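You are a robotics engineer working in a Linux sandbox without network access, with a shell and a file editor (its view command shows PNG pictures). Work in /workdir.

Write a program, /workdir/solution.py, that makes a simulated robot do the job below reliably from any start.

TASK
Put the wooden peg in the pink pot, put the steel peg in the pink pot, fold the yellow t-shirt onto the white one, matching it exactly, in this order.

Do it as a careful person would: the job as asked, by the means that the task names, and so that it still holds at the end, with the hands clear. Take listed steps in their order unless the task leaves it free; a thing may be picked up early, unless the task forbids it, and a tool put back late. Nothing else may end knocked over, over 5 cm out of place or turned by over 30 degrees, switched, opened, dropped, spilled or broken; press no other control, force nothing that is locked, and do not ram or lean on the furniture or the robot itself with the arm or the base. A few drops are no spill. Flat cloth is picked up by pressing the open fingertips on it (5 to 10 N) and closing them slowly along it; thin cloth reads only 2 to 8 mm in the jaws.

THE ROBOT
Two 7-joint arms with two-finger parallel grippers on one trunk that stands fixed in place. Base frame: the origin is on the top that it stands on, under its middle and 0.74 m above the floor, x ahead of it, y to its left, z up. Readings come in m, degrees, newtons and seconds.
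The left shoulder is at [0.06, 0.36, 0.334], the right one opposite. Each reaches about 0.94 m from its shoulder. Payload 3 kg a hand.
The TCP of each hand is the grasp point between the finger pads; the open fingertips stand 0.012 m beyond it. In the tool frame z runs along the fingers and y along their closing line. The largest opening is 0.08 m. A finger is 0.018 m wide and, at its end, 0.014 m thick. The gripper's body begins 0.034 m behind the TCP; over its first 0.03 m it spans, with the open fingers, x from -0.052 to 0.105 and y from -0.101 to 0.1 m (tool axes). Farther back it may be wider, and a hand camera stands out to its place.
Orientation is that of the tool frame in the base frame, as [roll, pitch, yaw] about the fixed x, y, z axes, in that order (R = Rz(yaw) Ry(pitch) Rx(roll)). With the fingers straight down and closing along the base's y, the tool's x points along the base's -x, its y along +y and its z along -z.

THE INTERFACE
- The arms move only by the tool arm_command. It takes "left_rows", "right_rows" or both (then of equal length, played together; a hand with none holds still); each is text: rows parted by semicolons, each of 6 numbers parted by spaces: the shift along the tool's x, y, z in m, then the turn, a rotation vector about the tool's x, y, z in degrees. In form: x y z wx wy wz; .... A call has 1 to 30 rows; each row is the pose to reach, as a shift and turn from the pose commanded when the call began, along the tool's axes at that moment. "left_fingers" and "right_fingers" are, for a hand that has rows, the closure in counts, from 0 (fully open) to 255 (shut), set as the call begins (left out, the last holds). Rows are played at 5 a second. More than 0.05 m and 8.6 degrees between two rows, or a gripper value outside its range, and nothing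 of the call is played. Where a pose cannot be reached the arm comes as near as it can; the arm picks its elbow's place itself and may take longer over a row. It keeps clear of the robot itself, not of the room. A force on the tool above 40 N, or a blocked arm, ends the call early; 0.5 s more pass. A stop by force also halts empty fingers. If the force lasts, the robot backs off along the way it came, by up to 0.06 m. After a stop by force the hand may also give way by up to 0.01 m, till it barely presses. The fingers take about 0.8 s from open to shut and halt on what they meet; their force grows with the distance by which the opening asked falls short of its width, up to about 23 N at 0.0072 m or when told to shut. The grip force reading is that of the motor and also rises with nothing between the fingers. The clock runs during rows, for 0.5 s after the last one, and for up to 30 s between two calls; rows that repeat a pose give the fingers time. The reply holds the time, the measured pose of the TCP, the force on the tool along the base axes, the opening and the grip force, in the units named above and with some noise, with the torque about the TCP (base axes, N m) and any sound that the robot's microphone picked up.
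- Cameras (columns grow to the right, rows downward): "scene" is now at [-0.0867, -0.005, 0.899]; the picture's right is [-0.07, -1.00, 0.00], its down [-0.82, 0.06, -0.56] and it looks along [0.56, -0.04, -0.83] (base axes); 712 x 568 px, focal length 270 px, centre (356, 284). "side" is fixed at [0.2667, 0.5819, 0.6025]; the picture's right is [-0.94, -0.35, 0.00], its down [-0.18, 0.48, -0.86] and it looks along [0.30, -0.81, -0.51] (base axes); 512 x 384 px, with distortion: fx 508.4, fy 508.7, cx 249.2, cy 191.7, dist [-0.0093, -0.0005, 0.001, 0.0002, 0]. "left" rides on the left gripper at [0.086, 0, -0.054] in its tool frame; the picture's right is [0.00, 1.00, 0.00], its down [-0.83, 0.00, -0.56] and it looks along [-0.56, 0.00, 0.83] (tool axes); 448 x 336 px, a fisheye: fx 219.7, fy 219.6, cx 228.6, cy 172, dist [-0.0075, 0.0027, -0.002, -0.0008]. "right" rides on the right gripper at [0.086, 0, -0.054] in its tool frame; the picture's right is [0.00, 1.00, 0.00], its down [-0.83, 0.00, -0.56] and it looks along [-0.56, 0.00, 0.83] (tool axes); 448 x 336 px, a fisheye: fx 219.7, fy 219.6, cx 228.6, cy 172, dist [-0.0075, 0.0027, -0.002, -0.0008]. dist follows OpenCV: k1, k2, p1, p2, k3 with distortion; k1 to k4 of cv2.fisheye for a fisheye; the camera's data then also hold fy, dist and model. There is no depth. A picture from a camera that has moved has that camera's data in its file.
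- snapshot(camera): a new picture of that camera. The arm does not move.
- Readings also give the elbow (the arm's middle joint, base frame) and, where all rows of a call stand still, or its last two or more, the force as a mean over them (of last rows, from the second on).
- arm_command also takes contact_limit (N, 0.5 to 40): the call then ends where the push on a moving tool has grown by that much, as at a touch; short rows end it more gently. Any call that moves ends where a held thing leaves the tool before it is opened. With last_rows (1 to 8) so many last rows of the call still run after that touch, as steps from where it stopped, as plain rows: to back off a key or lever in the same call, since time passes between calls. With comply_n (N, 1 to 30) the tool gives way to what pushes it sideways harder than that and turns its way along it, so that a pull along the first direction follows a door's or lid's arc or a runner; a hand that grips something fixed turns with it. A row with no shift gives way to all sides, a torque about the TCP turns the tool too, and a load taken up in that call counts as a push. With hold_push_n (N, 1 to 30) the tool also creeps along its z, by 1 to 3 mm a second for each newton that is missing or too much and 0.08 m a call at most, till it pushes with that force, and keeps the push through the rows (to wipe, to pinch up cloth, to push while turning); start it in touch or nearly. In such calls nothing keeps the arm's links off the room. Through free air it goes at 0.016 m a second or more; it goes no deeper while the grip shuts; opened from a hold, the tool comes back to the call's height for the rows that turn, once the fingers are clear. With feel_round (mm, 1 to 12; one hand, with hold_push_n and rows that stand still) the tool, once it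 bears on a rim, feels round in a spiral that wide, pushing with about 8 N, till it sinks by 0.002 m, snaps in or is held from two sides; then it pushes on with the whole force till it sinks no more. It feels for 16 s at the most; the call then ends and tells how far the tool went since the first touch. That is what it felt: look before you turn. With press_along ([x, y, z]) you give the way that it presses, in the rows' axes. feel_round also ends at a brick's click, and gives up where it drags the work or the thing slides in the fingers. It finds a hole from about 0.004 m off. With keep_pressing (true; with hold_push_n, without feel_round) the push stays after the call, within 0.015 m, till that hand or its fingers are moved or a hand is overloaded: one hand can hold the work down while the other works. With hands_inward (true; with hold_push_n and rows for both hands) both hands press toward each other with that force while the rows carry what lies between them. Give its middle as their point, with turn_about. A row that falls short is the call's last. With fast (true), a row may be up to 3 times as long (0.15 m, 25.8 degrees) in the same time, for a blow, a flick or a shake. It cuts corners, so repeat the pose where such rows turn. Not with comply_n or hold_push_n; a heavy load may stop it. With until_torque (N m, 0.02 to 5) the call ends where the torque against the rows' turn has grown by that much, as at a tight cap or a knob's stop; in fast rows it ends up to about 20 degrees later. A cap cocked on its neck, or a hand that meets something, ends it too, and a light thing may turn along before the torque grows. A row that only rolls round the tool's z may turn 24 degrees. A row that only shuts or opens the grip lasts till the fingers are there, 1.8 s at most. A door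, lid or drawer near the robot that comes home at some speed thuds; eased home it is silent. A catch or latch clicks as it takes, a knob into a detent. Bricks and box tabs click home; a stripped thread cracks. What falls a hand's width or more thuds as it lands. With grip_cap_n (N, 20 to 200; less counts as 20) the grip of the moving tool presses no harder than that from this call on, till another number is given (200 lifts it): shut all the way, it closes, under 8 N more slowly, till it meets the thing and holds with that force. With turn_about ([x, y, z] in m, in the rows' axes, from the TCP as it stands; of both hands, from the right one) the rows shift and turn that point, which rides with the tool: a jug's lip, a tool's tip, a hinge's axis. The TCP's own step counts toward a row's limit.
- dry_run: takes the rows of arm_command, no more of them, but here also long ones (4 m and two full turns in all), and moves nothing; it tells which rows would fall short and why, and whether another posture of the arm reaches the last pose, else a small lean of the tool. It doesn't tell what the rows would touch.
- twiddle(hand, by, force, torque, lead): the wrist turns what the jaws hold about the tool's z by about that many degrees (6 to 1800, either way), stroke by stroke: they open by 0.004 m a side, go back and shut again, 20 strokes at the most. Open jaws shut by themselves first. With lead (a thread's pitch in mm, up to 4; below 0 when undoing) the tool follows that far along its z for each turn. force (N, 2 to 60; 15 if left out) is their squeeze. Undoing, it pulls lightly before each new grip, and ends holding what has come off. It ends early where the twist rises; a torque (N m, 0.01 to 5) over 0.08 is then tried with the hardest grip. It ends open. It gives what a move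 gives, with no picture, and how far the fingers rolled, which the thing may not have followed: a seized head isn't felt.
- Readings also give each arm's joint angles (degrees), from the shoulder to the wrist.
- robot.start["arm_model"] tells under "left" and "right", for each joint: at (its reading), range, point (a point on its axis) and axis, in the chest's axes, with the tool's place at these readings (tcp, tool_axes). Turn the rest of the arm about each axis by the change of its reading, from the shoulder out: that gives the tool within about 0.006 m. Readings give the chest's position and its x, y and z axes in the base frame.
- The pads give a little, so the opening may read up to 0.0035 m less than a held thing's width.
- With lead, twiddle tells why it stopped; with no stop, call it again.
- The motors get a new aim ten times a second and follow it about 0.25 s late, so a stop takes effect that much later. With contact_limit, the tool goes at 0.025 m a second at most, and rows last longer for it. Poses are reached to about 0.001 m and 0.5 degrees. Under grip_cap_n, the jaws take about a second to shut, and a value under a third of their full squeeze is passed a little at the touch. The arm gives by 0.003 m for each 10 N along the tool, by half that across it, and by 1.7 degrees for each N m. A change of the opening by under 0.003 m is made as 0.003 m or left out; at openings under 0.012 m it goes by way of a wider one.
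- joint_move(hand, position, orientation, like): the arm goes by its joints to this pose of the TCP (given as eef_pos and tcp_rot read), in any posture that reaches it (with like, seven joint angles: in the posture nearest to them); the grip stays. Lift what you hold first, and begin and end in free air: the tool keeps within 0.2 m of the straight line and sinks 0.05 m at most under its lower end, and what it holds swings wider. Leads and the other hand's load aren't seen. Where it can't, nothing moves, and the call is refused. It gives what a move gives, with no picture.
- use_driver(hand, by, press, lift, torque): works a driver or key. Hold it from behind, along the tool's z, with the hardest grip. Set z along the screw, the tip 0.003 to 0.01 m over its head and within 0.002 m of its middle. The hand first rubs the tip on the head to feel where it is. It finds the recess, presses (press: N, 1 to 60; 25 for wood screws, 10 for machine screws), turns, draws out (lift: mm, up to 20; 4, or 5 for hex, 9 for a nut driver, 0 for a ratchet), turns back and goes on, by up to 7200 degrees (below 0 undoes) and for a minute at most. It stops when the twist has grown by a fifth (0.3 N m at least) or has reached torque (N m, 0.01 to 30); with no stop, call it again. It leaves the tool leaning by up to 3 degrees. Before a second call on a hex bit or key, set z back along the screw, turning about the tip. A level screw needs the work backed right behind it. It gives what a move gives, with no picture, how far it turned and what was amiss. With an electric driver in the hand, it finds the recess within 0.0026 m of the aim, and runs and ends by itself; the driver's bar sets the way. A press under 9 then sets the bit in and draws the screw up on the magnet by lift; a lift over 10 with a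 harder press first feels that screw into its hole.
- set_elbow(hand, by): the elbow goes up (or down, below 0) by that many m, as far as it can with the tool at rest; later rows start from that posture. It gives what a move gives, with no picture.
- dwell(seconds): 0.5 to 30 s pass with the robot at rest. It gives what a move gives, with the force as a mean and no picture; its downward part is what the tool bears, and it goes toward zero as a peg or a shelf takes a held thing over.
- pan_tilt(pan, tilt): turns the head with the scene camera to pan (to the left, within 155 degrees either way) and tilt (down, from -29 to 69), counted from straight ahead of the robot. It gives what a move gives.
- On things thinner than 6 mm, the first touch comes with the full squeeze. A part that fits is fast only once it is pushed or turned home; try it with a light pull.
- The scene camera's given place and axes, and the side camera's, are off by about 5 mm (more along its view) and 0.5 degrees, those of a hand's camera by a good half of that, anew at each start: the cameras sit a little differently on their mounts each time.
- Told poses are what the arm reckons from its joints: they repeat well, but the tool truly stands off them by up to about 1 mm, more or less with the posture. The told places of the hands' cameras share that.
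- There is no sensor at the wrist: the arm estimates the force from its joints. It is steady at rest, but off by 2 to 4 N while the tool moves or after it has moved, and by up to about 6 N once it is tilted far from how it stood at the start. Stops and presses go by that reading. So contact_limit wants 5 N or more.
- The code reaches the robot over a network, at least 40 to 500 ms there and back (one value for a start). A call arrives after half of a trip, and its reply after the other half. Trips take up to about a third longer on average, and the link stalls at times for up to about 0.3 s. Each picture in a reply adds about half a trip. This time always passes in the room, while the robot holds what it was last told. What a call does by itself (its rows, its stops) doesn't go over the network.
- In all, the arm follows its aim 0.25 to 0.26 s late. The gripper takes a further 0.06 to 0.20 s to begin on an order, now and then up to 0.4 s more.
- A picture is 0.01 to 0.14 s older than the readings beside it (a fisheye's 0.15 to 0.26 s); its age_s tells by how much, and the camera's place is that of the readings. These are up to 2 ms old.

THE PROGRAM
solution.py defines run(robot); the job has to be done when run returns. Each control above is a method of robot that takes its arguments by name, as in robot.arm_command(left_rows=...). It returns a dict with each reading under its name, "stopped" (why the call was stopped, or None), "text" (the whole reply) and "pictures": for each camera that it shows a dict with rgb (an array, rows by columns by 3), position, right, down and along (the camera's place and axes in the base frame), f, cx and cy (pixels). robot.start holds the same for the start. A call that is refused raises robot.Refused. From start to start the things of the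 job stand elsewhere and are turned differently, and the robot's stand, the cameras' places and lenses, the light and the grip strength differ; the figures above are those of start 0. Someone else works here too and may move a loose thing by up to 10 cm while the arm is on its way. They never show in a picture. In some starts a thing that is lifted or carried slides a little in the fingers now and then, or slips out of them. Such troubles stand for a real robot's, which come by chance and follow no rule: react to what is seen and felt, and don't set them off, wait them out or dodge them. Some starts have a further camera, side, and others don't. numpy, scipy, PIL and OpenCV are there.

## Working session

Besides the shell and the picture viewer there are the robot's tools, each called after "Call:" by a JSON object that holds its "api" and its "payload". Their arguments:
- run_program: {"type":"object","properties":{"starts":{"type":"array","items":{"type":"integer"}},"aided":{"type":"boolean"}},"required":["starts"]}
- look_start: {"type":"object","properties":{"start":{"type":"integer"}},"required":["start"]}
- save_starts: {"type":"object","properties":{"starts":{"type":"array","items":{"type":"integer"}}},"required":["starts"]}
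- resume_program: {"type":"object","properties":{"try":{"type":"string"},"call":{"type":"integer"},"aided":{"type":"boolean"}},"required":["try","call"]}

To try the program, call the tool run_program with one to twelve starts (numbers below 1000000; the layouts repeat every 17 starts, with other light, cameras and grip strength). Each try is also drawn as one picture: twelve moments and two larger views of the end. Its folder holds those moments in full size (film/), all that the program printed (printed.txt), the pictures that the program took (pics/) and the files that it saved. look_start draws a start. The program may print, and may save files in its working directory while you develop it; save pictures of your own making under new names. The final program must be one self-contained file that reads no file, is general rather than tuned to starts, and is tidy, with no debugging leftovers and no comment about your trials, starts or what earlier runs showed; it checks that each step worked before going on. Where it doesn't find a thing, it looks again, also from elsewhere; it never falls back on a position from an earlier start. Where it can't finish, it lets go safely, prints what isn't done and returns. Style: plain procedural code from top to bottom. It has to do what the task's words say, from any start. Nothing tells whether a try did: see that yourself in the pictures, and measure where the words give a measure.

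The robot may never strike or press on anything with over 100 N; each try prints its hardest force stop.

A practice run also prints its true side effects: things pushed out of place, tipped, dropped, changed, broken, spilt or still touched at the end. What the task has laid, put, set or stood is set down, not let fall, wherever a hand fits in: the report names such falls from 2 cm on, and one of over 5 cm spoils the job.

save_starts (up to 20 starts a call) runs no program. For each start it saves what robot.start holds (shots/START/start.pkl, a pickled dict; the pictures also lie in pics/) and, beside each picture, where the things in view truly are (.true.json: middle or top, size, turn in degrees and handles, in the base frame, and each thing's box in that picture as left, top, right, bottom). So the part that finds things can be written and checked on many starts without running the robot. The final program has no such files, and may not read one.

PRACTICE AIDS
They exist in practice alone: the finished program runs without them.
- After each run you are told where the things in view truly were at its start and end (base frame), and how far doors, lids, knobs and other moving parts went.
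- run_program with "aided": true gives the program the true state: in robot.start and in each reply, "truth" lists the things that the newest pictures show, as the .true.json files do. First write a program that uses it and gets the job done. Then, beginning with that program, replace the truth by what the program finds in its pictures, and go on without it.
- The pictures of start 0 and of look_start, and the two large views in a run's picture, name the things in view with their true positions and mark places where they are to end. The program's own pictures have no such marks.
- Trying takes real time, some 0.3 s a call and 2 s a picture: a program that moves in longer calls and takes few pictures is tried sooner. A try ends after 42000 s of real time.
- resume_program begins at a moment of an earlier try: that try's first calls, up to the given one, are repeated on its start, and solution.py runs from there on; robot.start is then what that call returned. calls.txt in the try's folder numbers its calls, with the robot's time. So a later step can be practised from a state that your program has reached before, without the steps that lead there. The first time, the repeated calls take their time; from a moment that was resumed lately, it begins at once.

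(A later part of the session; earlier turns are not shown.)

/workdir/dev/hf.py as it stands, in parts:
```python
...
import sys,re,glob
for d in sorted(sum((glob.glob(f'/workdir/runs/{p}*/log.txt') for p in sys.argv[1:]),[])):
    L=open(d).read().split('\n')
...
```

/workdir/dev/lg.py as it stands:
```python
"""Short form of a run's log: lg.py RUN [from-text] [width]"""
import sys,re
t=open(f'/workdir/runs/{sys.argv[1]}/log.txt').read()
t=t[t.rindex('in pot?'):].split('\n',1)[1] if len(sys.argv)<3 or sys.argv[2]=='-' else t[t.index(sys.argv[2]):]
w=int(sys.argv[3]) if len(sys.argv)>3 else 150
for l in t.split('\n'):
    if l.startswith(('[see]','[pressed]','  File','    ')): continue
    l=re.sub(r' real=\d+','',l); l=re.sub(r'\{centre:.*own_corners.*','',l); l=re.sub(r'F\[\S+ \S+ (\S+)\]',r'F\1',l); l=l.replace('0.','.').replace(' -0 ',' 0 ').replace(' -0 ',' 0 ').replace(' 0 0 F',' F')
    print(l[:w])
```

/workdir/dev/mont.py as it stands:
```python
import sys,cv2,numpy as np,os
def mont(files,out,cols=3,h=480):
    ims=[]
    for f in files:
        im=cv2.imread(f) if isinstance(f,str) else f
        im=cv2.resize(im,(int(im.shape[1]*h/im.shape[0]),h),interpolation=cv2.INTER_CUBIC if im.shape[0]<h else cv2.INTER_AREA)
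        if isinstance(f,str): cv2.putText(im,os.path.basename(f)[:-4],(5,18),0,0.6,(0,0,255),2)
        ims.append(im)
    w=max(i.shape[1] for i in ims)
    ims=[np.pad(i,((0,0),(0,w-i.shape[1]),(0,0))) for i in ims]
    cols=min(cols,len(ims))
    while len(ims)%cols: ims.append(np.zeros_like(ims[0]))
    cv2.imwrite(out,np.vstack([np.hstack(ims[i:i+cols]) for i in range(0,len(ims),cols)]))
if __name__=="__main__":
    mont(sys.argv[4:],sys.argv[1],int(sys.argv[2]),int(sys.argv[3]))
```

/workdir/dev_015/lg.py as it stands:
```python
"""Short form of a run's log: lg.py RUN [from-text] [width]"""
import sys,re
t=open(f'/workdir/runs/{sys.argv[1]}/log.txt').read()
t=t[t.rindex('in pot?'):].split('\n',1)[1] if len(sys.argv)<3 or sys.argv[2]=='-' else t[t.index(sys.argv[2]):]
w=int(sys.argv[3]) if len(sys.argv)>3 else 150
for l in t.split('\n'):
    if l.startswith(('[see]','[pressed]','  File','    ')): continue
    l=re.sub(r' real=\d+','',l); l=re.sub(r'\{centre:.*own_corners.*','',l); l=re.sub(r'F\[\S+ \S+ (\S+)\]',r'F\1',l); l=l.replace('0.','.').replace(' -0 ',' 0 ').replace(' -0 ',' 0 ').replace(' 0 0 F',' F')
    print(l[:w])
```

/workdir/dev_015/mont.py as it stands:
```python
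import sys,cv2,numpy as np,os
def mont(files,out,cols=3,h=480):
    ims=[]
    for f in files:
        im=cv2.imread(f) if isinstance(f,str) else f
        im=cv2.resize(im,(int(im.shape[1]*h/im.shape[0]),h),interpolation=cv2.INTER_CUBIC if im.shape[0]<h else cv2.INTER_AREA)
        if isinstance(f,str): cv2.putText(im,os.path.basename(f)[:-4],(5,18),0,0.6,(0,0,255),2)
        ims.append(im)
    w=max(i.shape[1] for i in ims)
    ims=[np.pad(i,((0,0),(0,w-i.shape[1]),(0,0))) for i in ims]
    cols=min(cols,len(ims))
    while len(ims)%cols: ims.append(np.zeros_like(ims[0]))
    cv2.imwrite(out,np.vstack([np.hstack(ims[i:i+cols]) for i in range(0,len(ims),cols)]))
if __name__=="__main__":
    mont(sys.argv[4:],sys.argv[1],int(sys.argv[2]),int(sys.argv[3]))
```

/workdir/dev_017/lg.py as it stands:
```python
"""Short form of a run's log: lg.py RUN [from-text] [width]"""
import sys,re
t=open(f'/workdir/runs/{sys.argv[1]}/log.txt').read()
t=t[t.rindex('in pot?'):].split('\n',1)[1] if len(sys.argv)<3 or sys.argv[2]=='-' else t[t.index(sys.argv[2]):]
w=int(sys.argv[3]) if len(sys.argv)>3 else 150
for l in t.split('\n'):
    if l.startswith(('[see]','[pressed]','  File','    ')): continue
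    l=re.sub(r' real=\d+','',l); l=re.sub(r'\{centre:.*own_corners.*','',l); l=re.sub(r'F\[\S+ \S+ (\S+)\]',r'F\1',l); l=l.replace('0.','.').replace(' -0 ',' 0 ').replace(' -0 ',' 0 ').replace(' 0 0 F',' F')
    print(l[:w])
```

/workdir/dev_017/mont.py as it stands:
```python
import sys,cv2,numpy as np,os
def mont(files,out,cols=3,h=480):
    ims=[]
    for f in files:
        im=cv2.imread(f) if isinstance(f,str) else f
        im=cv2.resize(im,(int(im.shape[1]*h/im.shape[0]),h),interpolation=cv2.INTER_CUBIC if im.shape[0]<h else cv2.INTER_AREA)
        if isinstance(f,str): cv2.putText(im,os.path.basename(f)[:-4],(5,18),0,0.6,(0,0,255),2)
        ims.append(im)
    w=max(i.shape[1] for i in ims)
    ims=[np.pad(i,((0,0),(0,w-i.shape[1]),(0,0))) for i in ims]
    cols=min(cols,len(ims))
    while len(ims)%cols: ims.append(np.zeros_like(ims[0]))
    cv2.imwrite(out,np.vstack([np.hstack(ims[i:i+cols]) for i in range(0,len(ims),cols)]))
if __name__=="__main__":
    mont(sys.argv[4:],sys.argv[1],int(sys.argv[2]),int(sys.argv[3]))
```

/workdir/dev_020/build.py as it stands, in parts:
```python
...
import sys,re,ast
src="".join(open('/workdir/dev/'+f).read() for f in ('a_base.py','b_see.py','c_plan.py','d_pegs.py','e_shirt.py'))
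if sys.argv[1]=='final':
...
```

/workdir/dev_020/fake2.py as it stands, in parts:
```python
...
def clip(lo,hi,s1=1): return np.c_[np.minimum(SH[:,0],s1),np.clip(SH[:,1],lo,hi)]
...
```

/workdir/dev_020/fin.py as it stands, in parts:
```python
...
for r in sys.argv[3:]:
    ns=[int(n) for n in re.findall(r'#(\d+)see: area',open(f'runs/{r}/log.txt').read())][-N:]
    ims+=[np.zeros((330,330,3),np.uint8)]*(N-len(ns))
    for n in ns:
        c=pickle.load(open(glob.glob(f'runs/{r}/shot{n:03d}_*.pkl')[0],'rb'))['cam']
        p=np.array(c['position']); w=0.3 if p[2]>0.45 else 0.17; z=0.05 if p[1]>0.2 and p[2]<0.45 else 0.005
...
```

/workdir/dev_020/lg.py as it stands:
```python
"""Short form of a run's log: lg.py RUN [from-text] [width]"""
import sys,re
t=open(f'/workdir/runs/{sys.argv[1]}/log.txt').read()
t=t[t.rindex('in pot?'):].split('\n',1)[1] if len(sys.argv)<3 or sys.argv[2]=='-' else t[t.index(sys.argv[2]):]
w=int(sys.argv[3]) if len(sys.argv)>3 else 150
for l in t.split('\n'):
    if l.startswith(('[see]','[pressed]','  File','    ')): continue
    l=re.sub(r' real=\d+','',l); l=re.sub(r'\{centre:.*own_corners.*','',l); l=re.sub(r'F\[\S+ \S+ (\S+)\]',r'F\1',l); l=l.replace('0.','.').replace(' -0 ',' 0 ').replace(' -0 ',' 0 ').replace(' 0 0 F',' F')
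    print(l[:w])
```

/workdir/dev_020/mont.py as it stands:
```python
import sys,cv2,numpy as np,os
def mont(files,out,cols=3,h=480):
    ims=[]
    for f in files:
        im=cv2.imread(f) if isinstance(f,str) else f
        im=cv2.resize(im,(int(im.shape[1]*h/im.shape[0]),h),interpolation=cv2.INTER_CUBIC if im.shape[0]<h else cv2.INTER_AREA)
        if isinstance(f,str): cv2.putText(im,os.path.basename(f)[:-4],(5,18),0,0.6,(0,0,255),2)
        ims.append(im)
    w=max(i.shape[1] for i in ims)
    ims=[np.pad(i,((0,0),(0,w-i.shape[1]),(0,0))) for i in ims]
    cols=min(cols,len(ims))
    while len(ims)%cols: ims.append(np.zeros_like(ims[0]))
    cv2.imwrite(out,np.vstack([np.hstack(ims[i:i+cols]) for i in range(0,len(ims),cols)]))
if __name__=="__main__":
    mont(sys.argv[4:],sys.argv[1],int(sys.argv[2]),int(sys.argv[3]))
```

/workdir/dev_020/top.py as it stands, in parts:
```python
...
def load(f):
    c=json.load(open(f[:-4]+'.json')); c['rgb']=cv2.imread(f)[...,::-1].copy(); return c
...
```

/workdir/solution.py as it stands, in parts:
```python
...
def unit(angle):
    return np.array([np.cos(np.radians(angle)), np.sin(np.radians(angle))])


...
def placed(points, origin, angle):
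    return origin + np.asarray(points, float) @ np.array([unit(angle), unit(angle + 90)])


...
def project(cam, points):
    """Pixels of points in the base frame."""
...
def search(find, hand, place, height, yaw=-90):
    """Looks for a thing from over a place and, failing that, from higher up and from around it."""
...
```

```bash
cd /workdir; cat > dev/hv.py <<'EOF'
"""Strip's hem and the packet after the half fold, turned upright: hv.py OUT RUN..."""
import sys,glob,pickle,os,re; sys.path[:0]=['/workdir','/workdir/dev']
os.chdir('/workdir')
from solution import *
from mont import mont
def cam_of(r,n): return pickle.load(open(glob.glob(f'runs/{r}/shot{n:03d}_*.pkl')[0],'rb'))['cam']
def up(c,mid,ang,w,z,N=330):
    g=np.linspace(w,-w,N); st=np.dstack(np.meshgrid(g,g,indexing='ij')); P3=np.dstack([placed(st,mid,ang),np.full((N,N),z)])
    u,v=cv2.split(project(c,P3).astype(np.float32)); return cv2.remap(c['rgb'],u,v,cv2.INTER_CUBIC)[...,::-1].copy()
def first_packet(r):
    t=open(f'runs/{r}/log.txt').read()
    m=re.search(r'#(\d+)see: area[^\n]*\n\[see\][^\n]*\n   packet \[(\S+) (\S+)\] (\S+) \[(\S+) (\S+)\]',t)
    return int(m[1]),np.array([float(m[2]),float(m[3])]),float(m[4]),float(m[5])
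if __name__=='__main__':
    ims=[]
    for r in sys.argv[2:]:
        n,mid,ang,L=first_packet(r)
        for k,p,z in ((n-1,mid-unit(ang)*0.22,0.005),(n,mid,0.015)):
            im=up(cam_of(r,k),p,ang,0.135,z).astype(np.float32); im=np.clip((im-im.mean())*1.8+140,0,255).astype(np.uint8)
            cv2.putText(im,'%s #%d'%(r.split('start')[1],k),(4,16),0,0.55,(0,0,255),2); ims.append(im)
    mont(ims,sys.argv[1],6,330)
EOF
python3 dev/hv.py v/m.png 021_start215 021_start218 021_start220 018_start153 018_start154 018_start149 021_start216 021_start209 021_start206 021_start208 021_start210 021_start211 021_start214 021_start219 018_start144
```

```text
(no output)
```

View /workdir/v/m.png

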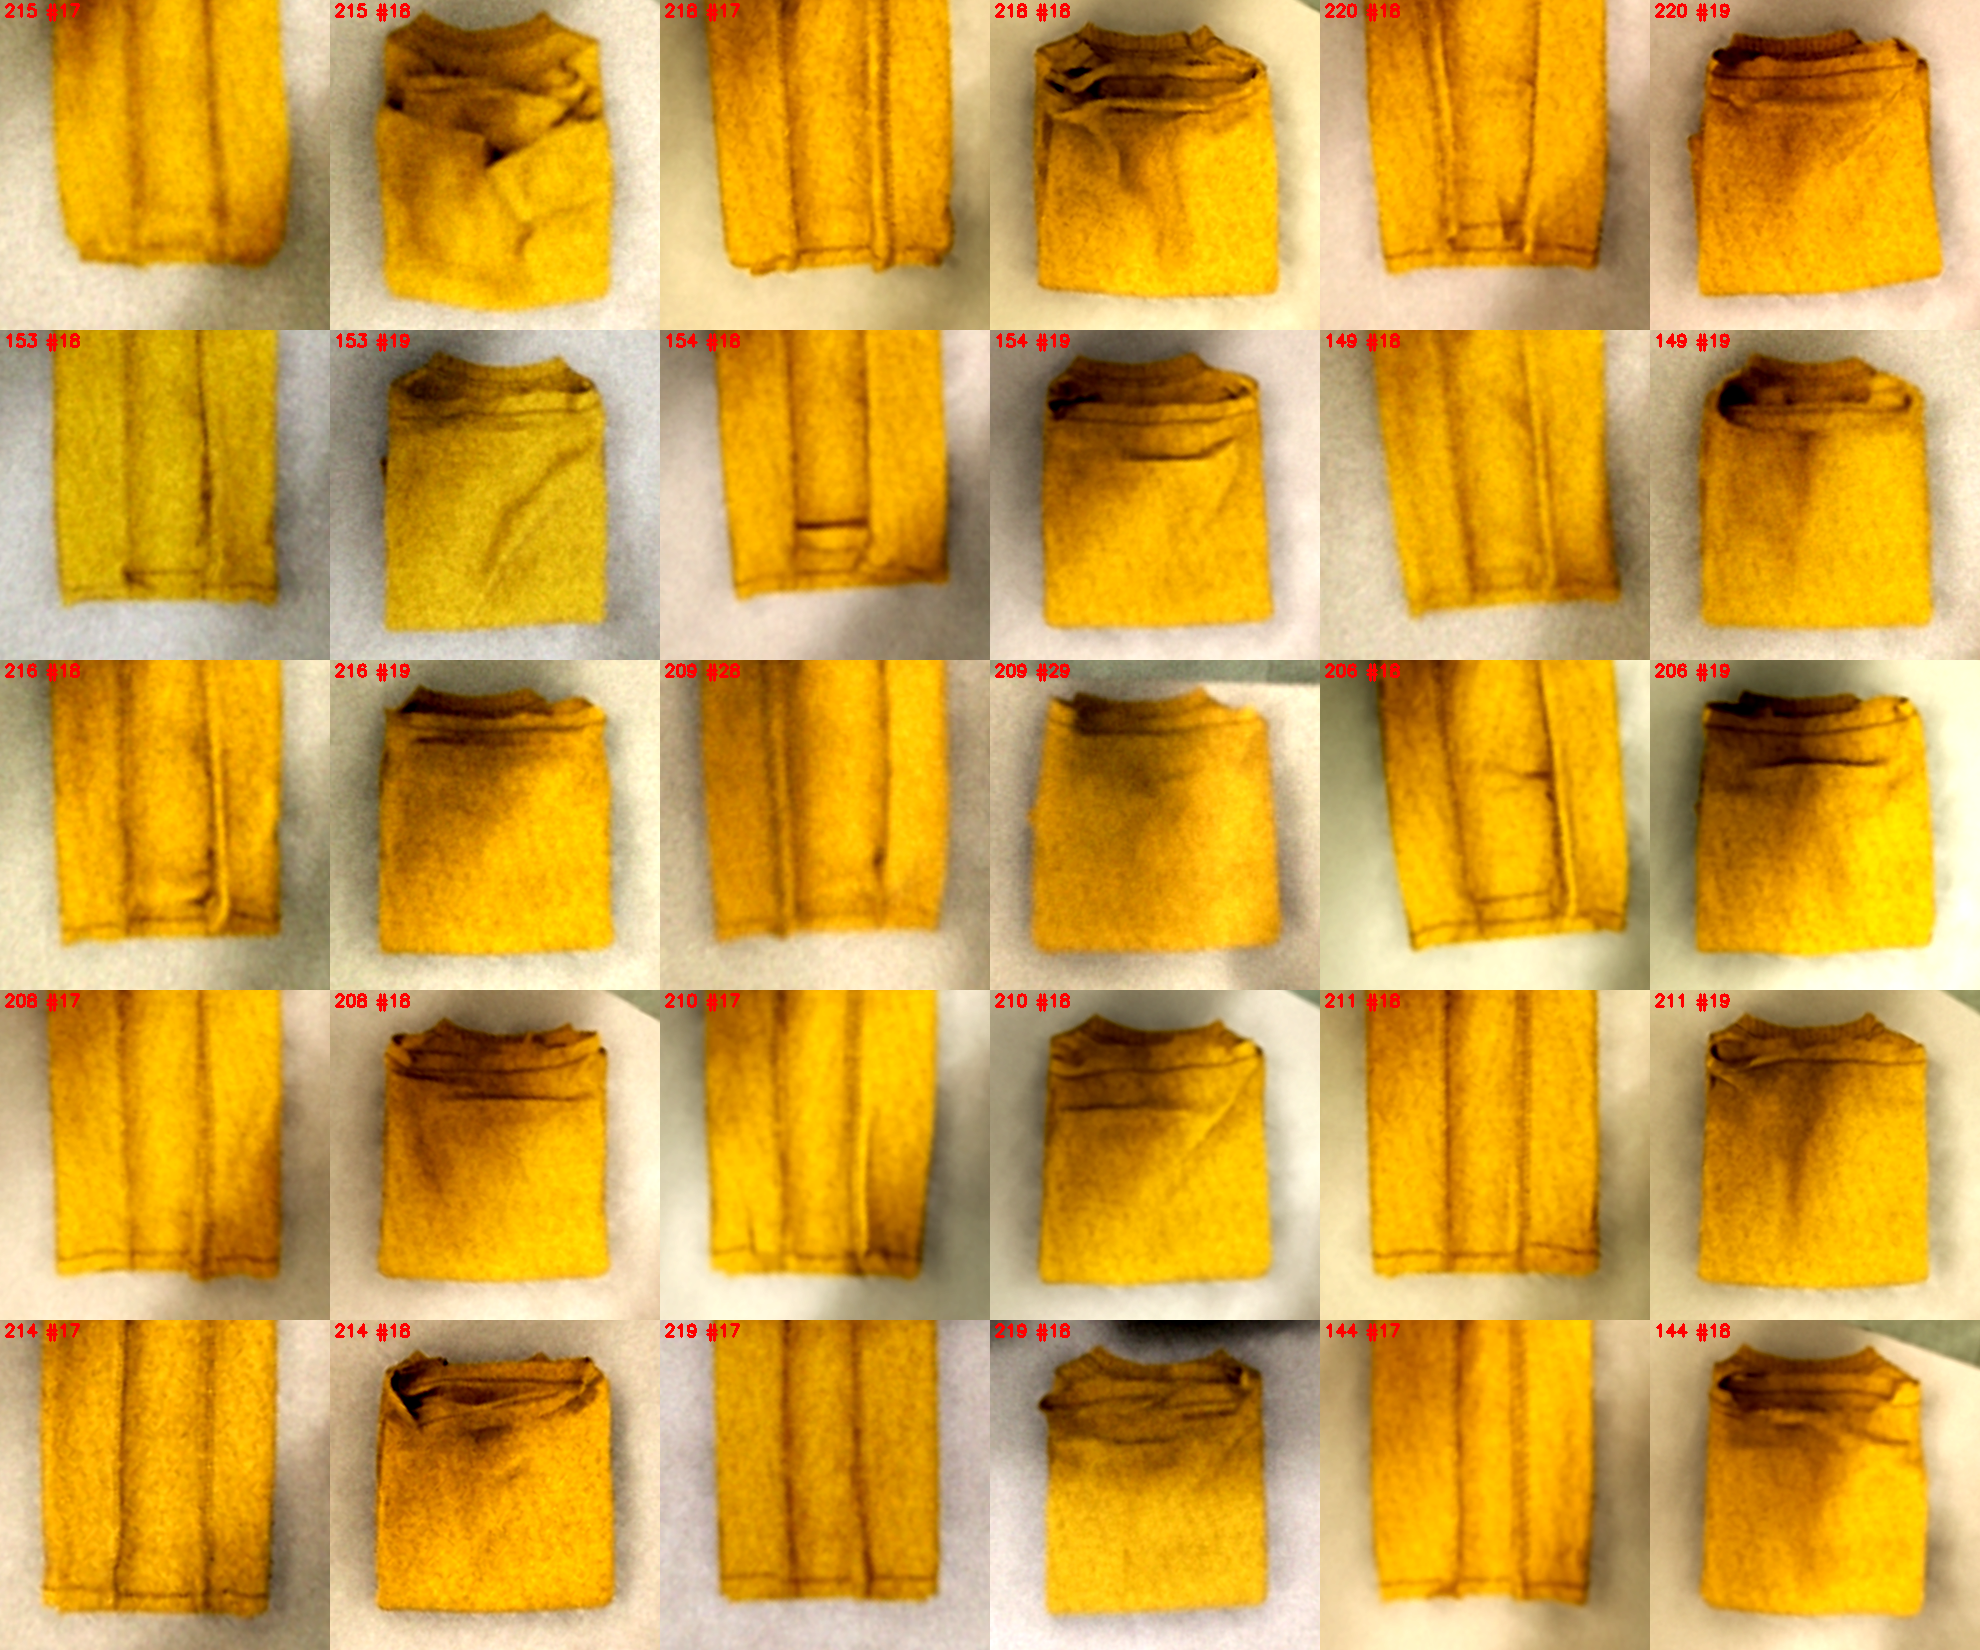

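```bash
cd /workdir; python3 - <<'EOF'
import sys; sys.path[:0]=['/workdir','/workdir/dev']
from hv import *
ims=[]
for r in ('021_start215','021_start218','021_start211'):
    n,mid,ang,L=first_packet(r)
    for k in (n-3,n-2,n-1):
        im=up(cam_of(r,k),mid-unit(ang)*0.1,ang,0.26,0.005,560).astype(np.float32); im=np.clip((im-im.mean())*1.7+140,0,255).astype(np.uint8)
        cv2.putText(im,'%s #%d'%(r.split('start')[1],k),(4,16),0,0.55,(0,0,255),2); ims.append(im)
mont(ims,'v/m.png',3,560)
EOF
python3 dev/lg.py 021_start215 - 150 | head -36;  python3 dev/lg.py 021_start218 - 150 | sed -n 10,34p
```

```text
#12see: area .0277 print .0000 None
   hem score .681 length .150 [.542 .215] -113 [423 253 68] None
   place [.630 .170] -5 cost .0053
[shut] t=75.8 | l .472 .249 .014 -59 F8.6 w.0054 | r .572 .084 .017 121 0 -1 F8.5 w.0061
[carried] t=81.9 | l .647 .373 .035 -95 F.2 w.0052 | r .612 -.033 .035 85 F-.5 w.0047
#13see: area .0766 print .0000 None
   hem score .968 length .242 [.428 .178] -7 [65 254 72] spread
   place [.280 -.070] 33 cost .0070
   unwind right [8 14 41 130 -14 41 -20] [43 10 7 130 -2.100 40 -28]
[shut] t=97.9 | l .470 .311 .015 -101 F7.5 w.0025 | r .420 .055 .016 79 F9.9 w.0023
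[carried] t=101.9 | l .429 .195 .500 -57 F.0 w.0025 | r .584 -.042 .500 123 F-1.7 w.0022
[shaken] t=105.3 | l .429 .196 .499 -57 F.4 w.0025 | r .583 -.042 .500 123 F-.4 w.0022
[carried] t=107.8 | l .554 .278 .480 -57 0 10 F.2 w.0025 | r .709 .040 .480 123 0 -31 F-1.9 w.0022
#14   print pixels 135
[carried] t=112.4 | l .203 .049 .025 -57 -1 0 F.3 w.0025 | r .357 -.189 .026 123 0 1 F.2 w.0022
#15see: area .1342 print .0000 None
   hem score .998 length .424 [.267 -.076] 35 [.000 .000 4] flat
   side 1 [.022 .157] [.359 .175]
   unwind right [30 -4 43 148 4 35 34] [64 -3.000 8 148 .500 35 36]
   unwind left [47 -10 -36 154 -10 35 -125] [14 -8 -2.200 154 -.200 35 -132]
[shut] t=128.9 | l .470 .260 .014 -144 F12.5 w.0034 | r .205 .052 .016 35 F4.9 w.0031
   dry every row is in reach
[carried] t=131.4 | l .539 .162 .024 -145 F1.2 w.0034 | r .263 -.031 .025 35 F1.4 w.0031
#16see: area .1045 print .0000 None
   side 1 [.021 .089] [.359 .086]
   side -1 [.009 .150] [.359 .177]
[shut] t=147.4 | l .654 .002 .014 -145 F6.3 w.0029 | r .352 -.178 .015 35 F25.9 w.0031
   dry every row is in reach
[carried] t=149.9 | l .579 .105 .024 -144 F1.2 w.0029 | r .301 -.108 .024 35 F1.7 w.0031
   unwind right [46 -26 -40 144 -19 58 -15] [5 -20 .000 145 .000 55 -30]
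#17see: area .0753 print .0000 None
   side -1 [.011 .095] [.359 .096]
[shut] t=165.8 | l .249 -.010 .018 -55 F9.5 w.0020 | r .325 -.129 .018 126 F1.0 w.0018
   dry every row is in reach
[carried] t=169.5 | l .539 .198 .032 -54 F.0 w.0020 | r .621 .081 .032 126 F-.3 w.0016
   unwind left [8 12 34 103 -22 82 -42] [59 11 -22 103 -13 80 -49]
[shut] t=94.7 | l .429 .188 .015 -91 F9.8 w.0020 | r .423 -.089 .015 89 F5.8 w.0020
[carried] t=97.7 | l .429 .187 .500 -57 F.0 w.0020 | r .584 -.052 .500 123 F-2.6 w.0020
[shaken] t=101.0 | l .429 .186 .499 -57 F-.1 w.0020 | r .584 -.052 .500 123 F-1.7 w.0020
[carried] t=102.7 | l .556 .268 .479 -57 0 10 F2.3 w.0020 | r .710 .029 .481 123 -1 -29 F-.4 w.0020
#14   print pixels 101
[carried] t=106.4 | l .202 .039 .025 -57 F.9 w.0020 | r .357 -.199 .024 123 0 2 F-1.3 w.0020
#15see: area .1398 print .0000 None
   hem score .996 length .430 [.268 -.082] 33 [.160 1.000 5] flat
   side 1 [.017 .159] [.365 .192]
   unwind right [25 -6 48 148 7 36 34] [60 -4 12 148 1.600 35 37]
[shut] t=12.9 | l .479 .265 .015 -147 F8.5 w.0020 | r .204 .048 .015 33 F7.6 w.0020
   dry every row is in reach
[carried] t=123.4 | l .564 .135 .025 -147 F1.4 w.0020 | r .262 -.043 .024 33 F-1.4 w.0020
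#16see: area .1122 print .0000 None
   side 1 [.014 .103] [.365 .104]
   side -1 [.009 .155] [.365 .174]
   resync left [.0020 .000 .0030 -.206 -.200 .100] stopped in row 4 (right hand): the force on the tool passed its limit at 52 N (the readings are fro
   resync right [.0020 .000 .005 -.206 .500 .000] stopped in row 4 (right hand): the force on the tool passed its limit at 52 N (the readings are from
[shut] t=136.2 | l .660 -.011 .015 -147 F1.7 w.0027 | r .352 -.191 .015 33 1 0 F1.6 w.0027
   dry every row is in reach
[carried] t=138.6 | l .593 .087 .023 -147 F2.6 w.0027 | r .297 -.110 .024 33 F-1.8 w.0027
#17see: area .0817 print .0000 None
   side -1 [.014 .090] [.365 .094]
   resync left [-.0010 -.0010 .039 .094 .100 -.100] None [left hand out of reach, approached as far as the arm can: row 5 (row 5: the arm would meet t
   resync right [-.0010 -.000 .015 -.106 -.000 .100] None [left hand out of reach, approached as far as the arm can: row 5 (row 5: the arm would meet 
```

View /workdir/v/m.png

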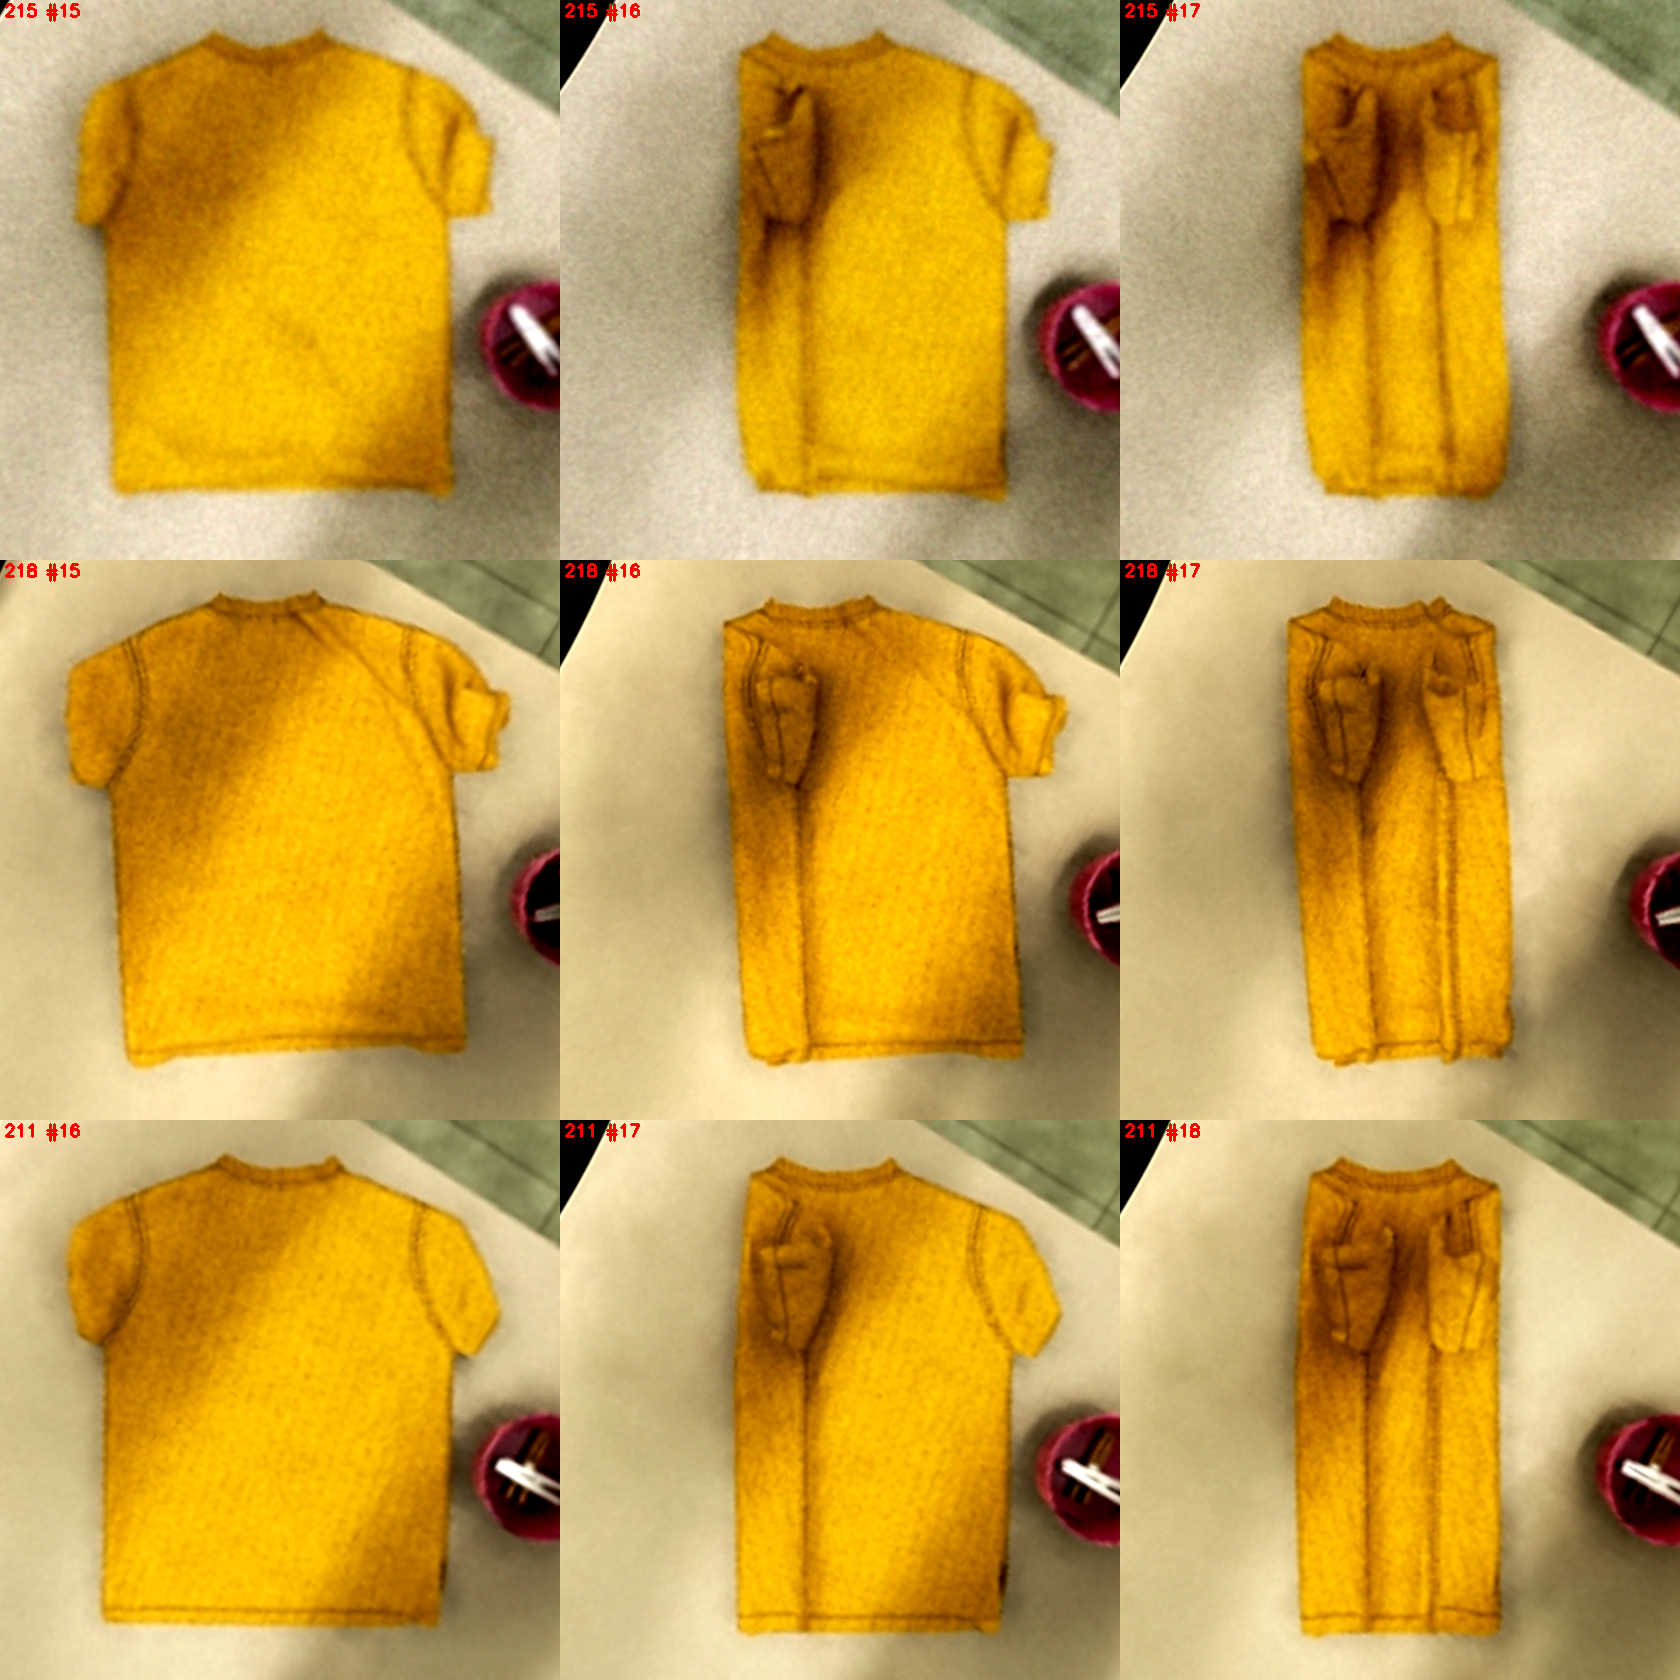

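```bash
cd /workdir; cat dev/lay.py; cat dev/hang.py | head -30; ls runs/021_start218 runs/021_start218/film; ls runs/021_start*/pics | grep -c side; python3 dev/lay.py 018_start144 018_start149 018_start153 018_start154 018_start156 2>&1 | cut -c1-200 | tail -40
```

```text
"""True shape of the packet, counted from its fold, and its true overhang on the pile: lay.py RUN..."""
import sys,glob,pickle,os,re; sys.path[:0]=['/workdir','/workdir/dev']
os.chdir('/workdir')
from solution import *
for r in sys.argv[1:]:
    t=open(f'runs/{r}/log.txt').read()
    for n,x,y,a,l,w in re.findall(r'#(\d+)see: area.*\n.*\n   packet \[(\S+) (\S+)\] (\S+) \[(\S+) (\S+)\]',t):
        d=pickle.load(open(glob.glob(f'runs/{r}/shot{int(n):03d}_*.pkl')[0],'rb'))
        T={q['name']:q for q in d['truth'] or []}
        if 'yellow t-shirt' not in T: continue
        Y=T['yellow t-shirt']; C=np.array(Y['corners'])[:,:2]
        a=float(a); o=np.array([float(x),float(y)])-unit(a)*float(l)/2
        f=lambda p:'(%.0f %.0f z%.0f)'%(*1e3*local(np.array(p[:2]),o,a),1e3*p[2])
        s='%s #%s seen %s %s mid%s hem%s%s neck%s top %.0f'%(r[-3:],n,l,w,f(Y['centre']),*map(f,Y['own_corners'][:2]),f(Y['neck']),1e3*Y['top_z'])
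        W=T.get('folded white t-shirt')
        if W and distance(W['centre'],Y['centre'])<0.1:
            L=local(C,np.array(W['centre'][:2]),W['yaw']-90); s+=' | corners on pile '+' '.join('(%.0f %.0f)'%tuple(1e3*p) for p in L)
        print(s)
if W: print(W)
"""Crops of the scene pictures of the hanging shirt: hang.py OUT COLS RUN ..."""
import sys,glob,pickle,os,json; sys.path[:0]=['/workdir','/workdir/dev']
os.chdir('/workdir')
from solution import *
from mont import mont
ims=[]
for r in sys.argv[3:]:
    for f in sorted(glob.glob(f'runs/{r}/pics/*_scene.png'))[1:]:
        im=cv2.imread(f); x,y=project(json.load(open(f[:-4]+'.json')),[0.62,0.16,0.27])
        c=cv2.getRectSubPix(im,(200,200),(float(x),float(y))); c=cv2.resize(c,(330,330),interpolation=cv2.INTER_CUBIC)
        cv2.putText(c,r.replace('start','')+' '+os.path.basename(f)[:3],(4,16),0,0.55,(0,0,255),2); ims.append(c)
N=int(sys.argv[2]); mont(ims,sys.argv[1],N,min(330,1980//N))
runs/021_start218:
calls.txt
film
film.png
joints.txt
log.txt
pics
printed.txt
shot001_left.pkl
shot002_right.pkl
shot003_right.pkl
shot004_right.pkl
shot005_right.pkl
shot006_right.pkl
shot007_right.pkl
shot008_right.pkl
shot009_right.pkl
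shot010_right.pkl
shot011_right.pkl
shot012_left.pkl
shot013_left.pkl
shot014_scene.pkl
shot015_left.pkl
shot016_left.pkl
shot017_left.pkl
shot018_left.pkl
shot019_left.pkl
shot020_left.pkl
shot021_left.pkl
shot022_left.pkl
shot023_left.pkl
shot024_side.pkl
shot025_left.pkl
solution.py

runs/021_start218/film:
00_0s.png
01_19s.png
02_40s.png
03_65s.png
04_84s.png
05_103s.png
06_131s.png
07_156s.png
08_189s.png
09_227s.png
10_269s.png
11_300s.png
48
144 #18 seen 0.211 0.179 mid(98 5 z14) hem(193 -30 z7)(197 34 z4) neck(211 12 z2) top 41
144 #22 seen 0.214 0.178 mid(98 5 z12) hem(194 -29 z7)(194 38 z5) neck(213 14 z2) top 41
144 #23 seen 0.217 0.183 mid(97 -5 z58) hem(156 60 z57)(176 -66 z51) neck(221 -17 z43) top 79 | corners on pile (113 88) (-92 93) (-89 -71) (117 -86)
144 #25 seen 0.219 0.183 mid(97 -4 z58) hem(156 61 z57)(177 -65 z51) neck(222 -15 z43) top 79 | corners on pile (114 90) (-97 88) (-88 -71) (119 -85)
149 #19 seen 0.215 0.184 mid(99 -0 z13) hem(189 -24 z11)(196 34 z6) neck(217 3 z2) top 43
149 #23 seen 0.218 0.185 mid(98 1 z12) hem(186 -25 z15)(193 35 z7) neck(220 3 z2) top 45
149 #24 seen 0.222 0.182 mid(101 0 z57) hem(172 41 z50)(167 -59 z45) neck(227 4 z43) top 82 | corners on pile (112 84) (-91 77) (-83 -87) (111 -94)
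149 #26 seen 0.223 0.183 mid(102 0 z57) hem(172 41 z50)(167 -59 z45) neck(227 4 z43) top 82 | corners on pile (113 82) (-91 76) (-83 -87) (110 -95)
153 #19 seen 0.214 0.177 mid(95 -1 z13) hem(197 -30 z11)(174 23 z17) neck(215 -4 z2) top 47
153 #22 seen 0.218 0.177 mid(96 -2 z12) hem(191 -36 z10)(174 26 z20) neck(218 -6 z2) top 44
153 #23 seen 0.229 0.173 mid(103 3 z57) hem(180 53 z47)(161 -35 z47) neck(234 5 z43) top 83 | corners on pile (111 82) (-100 71) (-99 -85) (112 -84)
153 #25 seen 0.232 0.175 mid(102 3 z57) hem(179 52 z47)(160 -35 z46) neck(234 5 z43) top 83 | corners on pile (-102 70) (-98 -85) (113 -85) (111 81)
154 #19 seen 0.213 0.180 mid(98 3 z14) hem(179 -10 z13)(185 42 z23) neck(218 14 z3) top 46
154 #22 seen 0.216 0.179 mid(98 3 z13) hem(177 -15 z14)(185 43 z23) neck(222 13 z2) top 43
154 #23 seen 0.225 0.178 mid(98 -2 z55) hem(162 40 z58)(167 -56 z53) neck(230 -13 z43) top 76 | corners on pile (106 85) (-128 60) (-95 -86) (109 -87)
154 #25 seen 0.226 0.179 mid(97 -3 z55) hem(162 39 z58)(168 -57 z53) neck(230 -14 z43) top 76 | corners on pile (-129 59) (-96 -87) (109 -87) (107 85)
156 #18 seen 0.206 0.184 mid(96 -2 z14) hem(202 -32 z5)(198 43 z7) neck(208 1 z2) top 44
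156 #22 seen 0.210 0.181 mid(98 -2 z12) hem(203 -36 z6)(198 38 z7) neck(212 -1 z2) top 44
156 #23 seen 0.219 0.185 mid(97 3 z55) hem(174 67 z47)(168 -66 z49) neck(223 -0 z42) top 78 | corners on pile (-104 85) (-113 -82) (99 -92) (101 86)
156 #24 seen 0.214 0.184 mid(102 4 z53) hem(178 58 z52)(180 -53 z47) neck(221 -2 z28) top 73 | corners on pile (-124 72) (-123 -87) (99 -86) (93 86)
156 #26 seen 0.214 0.185 mid(102 5 z53) hem(177 60 z52)(182 -50 z47) neck(222 2 z28) top 73 | corners on pile (-125 70) (-122 -88) (99 -85) (91 87)
{'name': 'folded white t-shirt', 'centre': [0.55, 0.538, 0.031], 'size': [0.189, 0.229, 0.021], 'yaw': 84.0, 'tilt': 0, 'foot_top_z': [0.021, 0.042]}
```

```bash
cd /workdir; ls runs/021_start*/shot*side.pkl; python3 dev/lg.py 021_start210 - 150 | tail -32; awk '$2>150' runs/021_start210/calls.txt | cut -c1-110 | head -50; cat dev/side.py
```

```text
runs/021_start206/shot024_side.pkl
runs/021_start208/shot023_side.pkl
runs/021_start209/shot034_side.pkl
runs/021_start210/shot023_side.pkl
runs/021_start211/shot024_side.pkl
runs/021_start213/shot025_side.pkl
runs/021_start214/shot023_side.pkl
runs/021_start215/shot023_side.pkl
runs/021_start216/shot024_side.pkl
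runs/021_start218/shot024_side.pkl
runs/021_start219/shot023_side.pkl
runs/021_start220/shot024_side.pkl
   side -1 [.006 .084] [.356 .091]
[shut] t=155.5 | l .230 -.009 .016 -62 F5.4 w.0029 | r .296 -.133 .016 118 F8.3 w.0035
   dry every row is in reach
[carried] t=16.2 | l .555 .164 .033 -62 F3.1 w.0028 | r .622 .039 .033 118 F1.8 w.0034
#18see: area .0371 print .0000 None
   packet [.527 .069] 29 [.207 .181] fill .992 True
#19   fit {middle:[.550 .546] angle:4 score:.137} 4 1.000 .052
   pile {middle:[.550 .546] angle:4 score:.137} None None
   stack [.009 [.547 .236] -.500]
   place [.320 -.080] 24 cost .0017
[shut] t=18.5 | l .425 .091 .020 -61 F8.3 w.0076 | r .497 -.029 .021 119 F11.4 w.0084
[carried] t=182.7 | l .302 -.011 .025 -66 F4.0 w.0071 | r .359 -.141 .025 114 F4.1 w.0079
[pushed] t=20.7 | l .548 .343 .018 90 -15 0 F1.4 w.0800 | r .478 -.323 .300 114 F-.6 w.0448
#20   fit {middle:[.556 .244] angle:1.500 score:.116} 1.929 1.000 .044
   pile {middle:[.556 .244] angle:1.500 score:.116} None None
   resync left [.006 .005 .0020 -.100 .100 -.100] None [left hand out of reach, approached as far as the arm can: row 8 (row 8: the arm would meet the
#21see: area .0376 print .0000 None
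   packet [.419 -.040] 21 [.210 .180] fill .994 True
[shut] t=218.0 | l .318 -.004 .020 -69 F9.4 w.0073 | r .375 -.133 .021 111 F9.9 w.0065
[carried] t=223.1 | l .401 .312 .287 -88 F1.0 w.0068 | r .406 .169 .289 91 F-.8 w.0064
[carried] t=229.1 | l .636 .317 .070 -88 F3.3 w.0070 | r .641 .175 .070 92 5 -6 F1.6 w.0064
   unwind left [124 -26 -88 113 -42 86 -40] [45 1.500 -19 115 -19 74 -57]
#22see: area .0385 print .0020 None
   packet [.551 .243] 182 [.213 .183] fill .990 True
   misfit [-.012 -.0030 -.0010 .0010]
#23[pushed] t=251.6 | l .557 .439 .017 -87 -32 0 F.1 w.0800 | r .478 -.323 .300 92 F-.3 w.0800
   unwind left [32 -11 -38 128 -32 62 -81] [-25 -9 17 129 -22 58 -87]
#24see: area .0386 print .0020 None
   packet [.548 .550] 180 [.214 .182] fill .990 True
   back {middle:[.553 .551] angle:.500} {middle:[.550 .546] angle:4 score:.137} None None
[end] t=259.7 | l .479 .323 .300 -90 F1.2 w.0800 | r .478 -.323 .300 92 F1.0 w.0800

77 151.7 s arm_command
78 154.1 s arm_command
79 155.5 s arm_command
80 155.6 s dry_run
81 160.2 s arm_command
82 163.0 s arm_command
83 166.7 s arm_command
84 168.5 s arm_command
85 168.6 s snapshot
86 172.5 s arm_command
87 172.6 s snapshot
88 176.7 s arm_command
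89 179.1 s arm_command
90 180.5 s arm_command
91 182.7 s arm_command
92 185.7 s arm_command
93 188.4 s arm_command
94 193.4 s arm_command
95 194.6 s arm_command
96 195.6 s arm_command
97 200.7 s arm_command
98 202.3 s arm_command
99 207.3 s arm_command
100 208.3 s arm_command
101 208.3 s snapshot
102 211.5 s arm_command
103 211.6 s snapshot
104 214.3 s arm_command
105 216.7 s arm_command
106 218.0 s arm_command
107 223.1 s arm_command
108 229.1 s arm_command
109 232.1 s arm_command
110 235.8 s arm_command
111 237.6 s arm_command
112 240.9 s joint_move
113 241.0 s snapshot
114 241.2 s snapshot
115 242.1 s arm_command
116 244.4 s arm_command
117 245.6 s arm_command
118 246.6 s arm_command
119 251.6 s arm_command
120 253.9 s arm_command
121 255.5 s arm_command
122 257.9 s joint_move
123 258.0 s snapshot
124 259.7 s arm_command
"""Side camera crops of the stack: side.py OUT COLS RUN..."""
import sys,glob,pickle,os,re; sys.path[:0]=['/workdir','/workdir/dev']
os.chdir('/workdir')
import cv2,numpy as np
from solution import project
from mont import mont
ims=[]
for r in sys.argv[3:]:
    fs=sorted(glob.glob(f'runs/{r}/shot*side.pkl'))
    if not fs: continue
    c=pickle.load(open(fs[-1],'rb'))['cam']
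    x,y=map(float,re.findall(r'packet \[(\S+) (\S+)\].*\n   misfit',open(f'runs/{r}/log.txt').read())[-1])
    u,v=project(c,[x,y,0.045]); im=cv2.getRectSubPix(c['rgb'],(240,240),(float(u),float(v)))[...,::-1]
    im=cv2.resize(im,(600,600),interpolation=cv2.INTER_CUBIC); cv2.putText(im,r.split('start')[1],(4,20),0,0.7,(0,0,255),2); ims.append(im)
mont(ims,sys.argv[1],int(sys.argv[2]),500)
```

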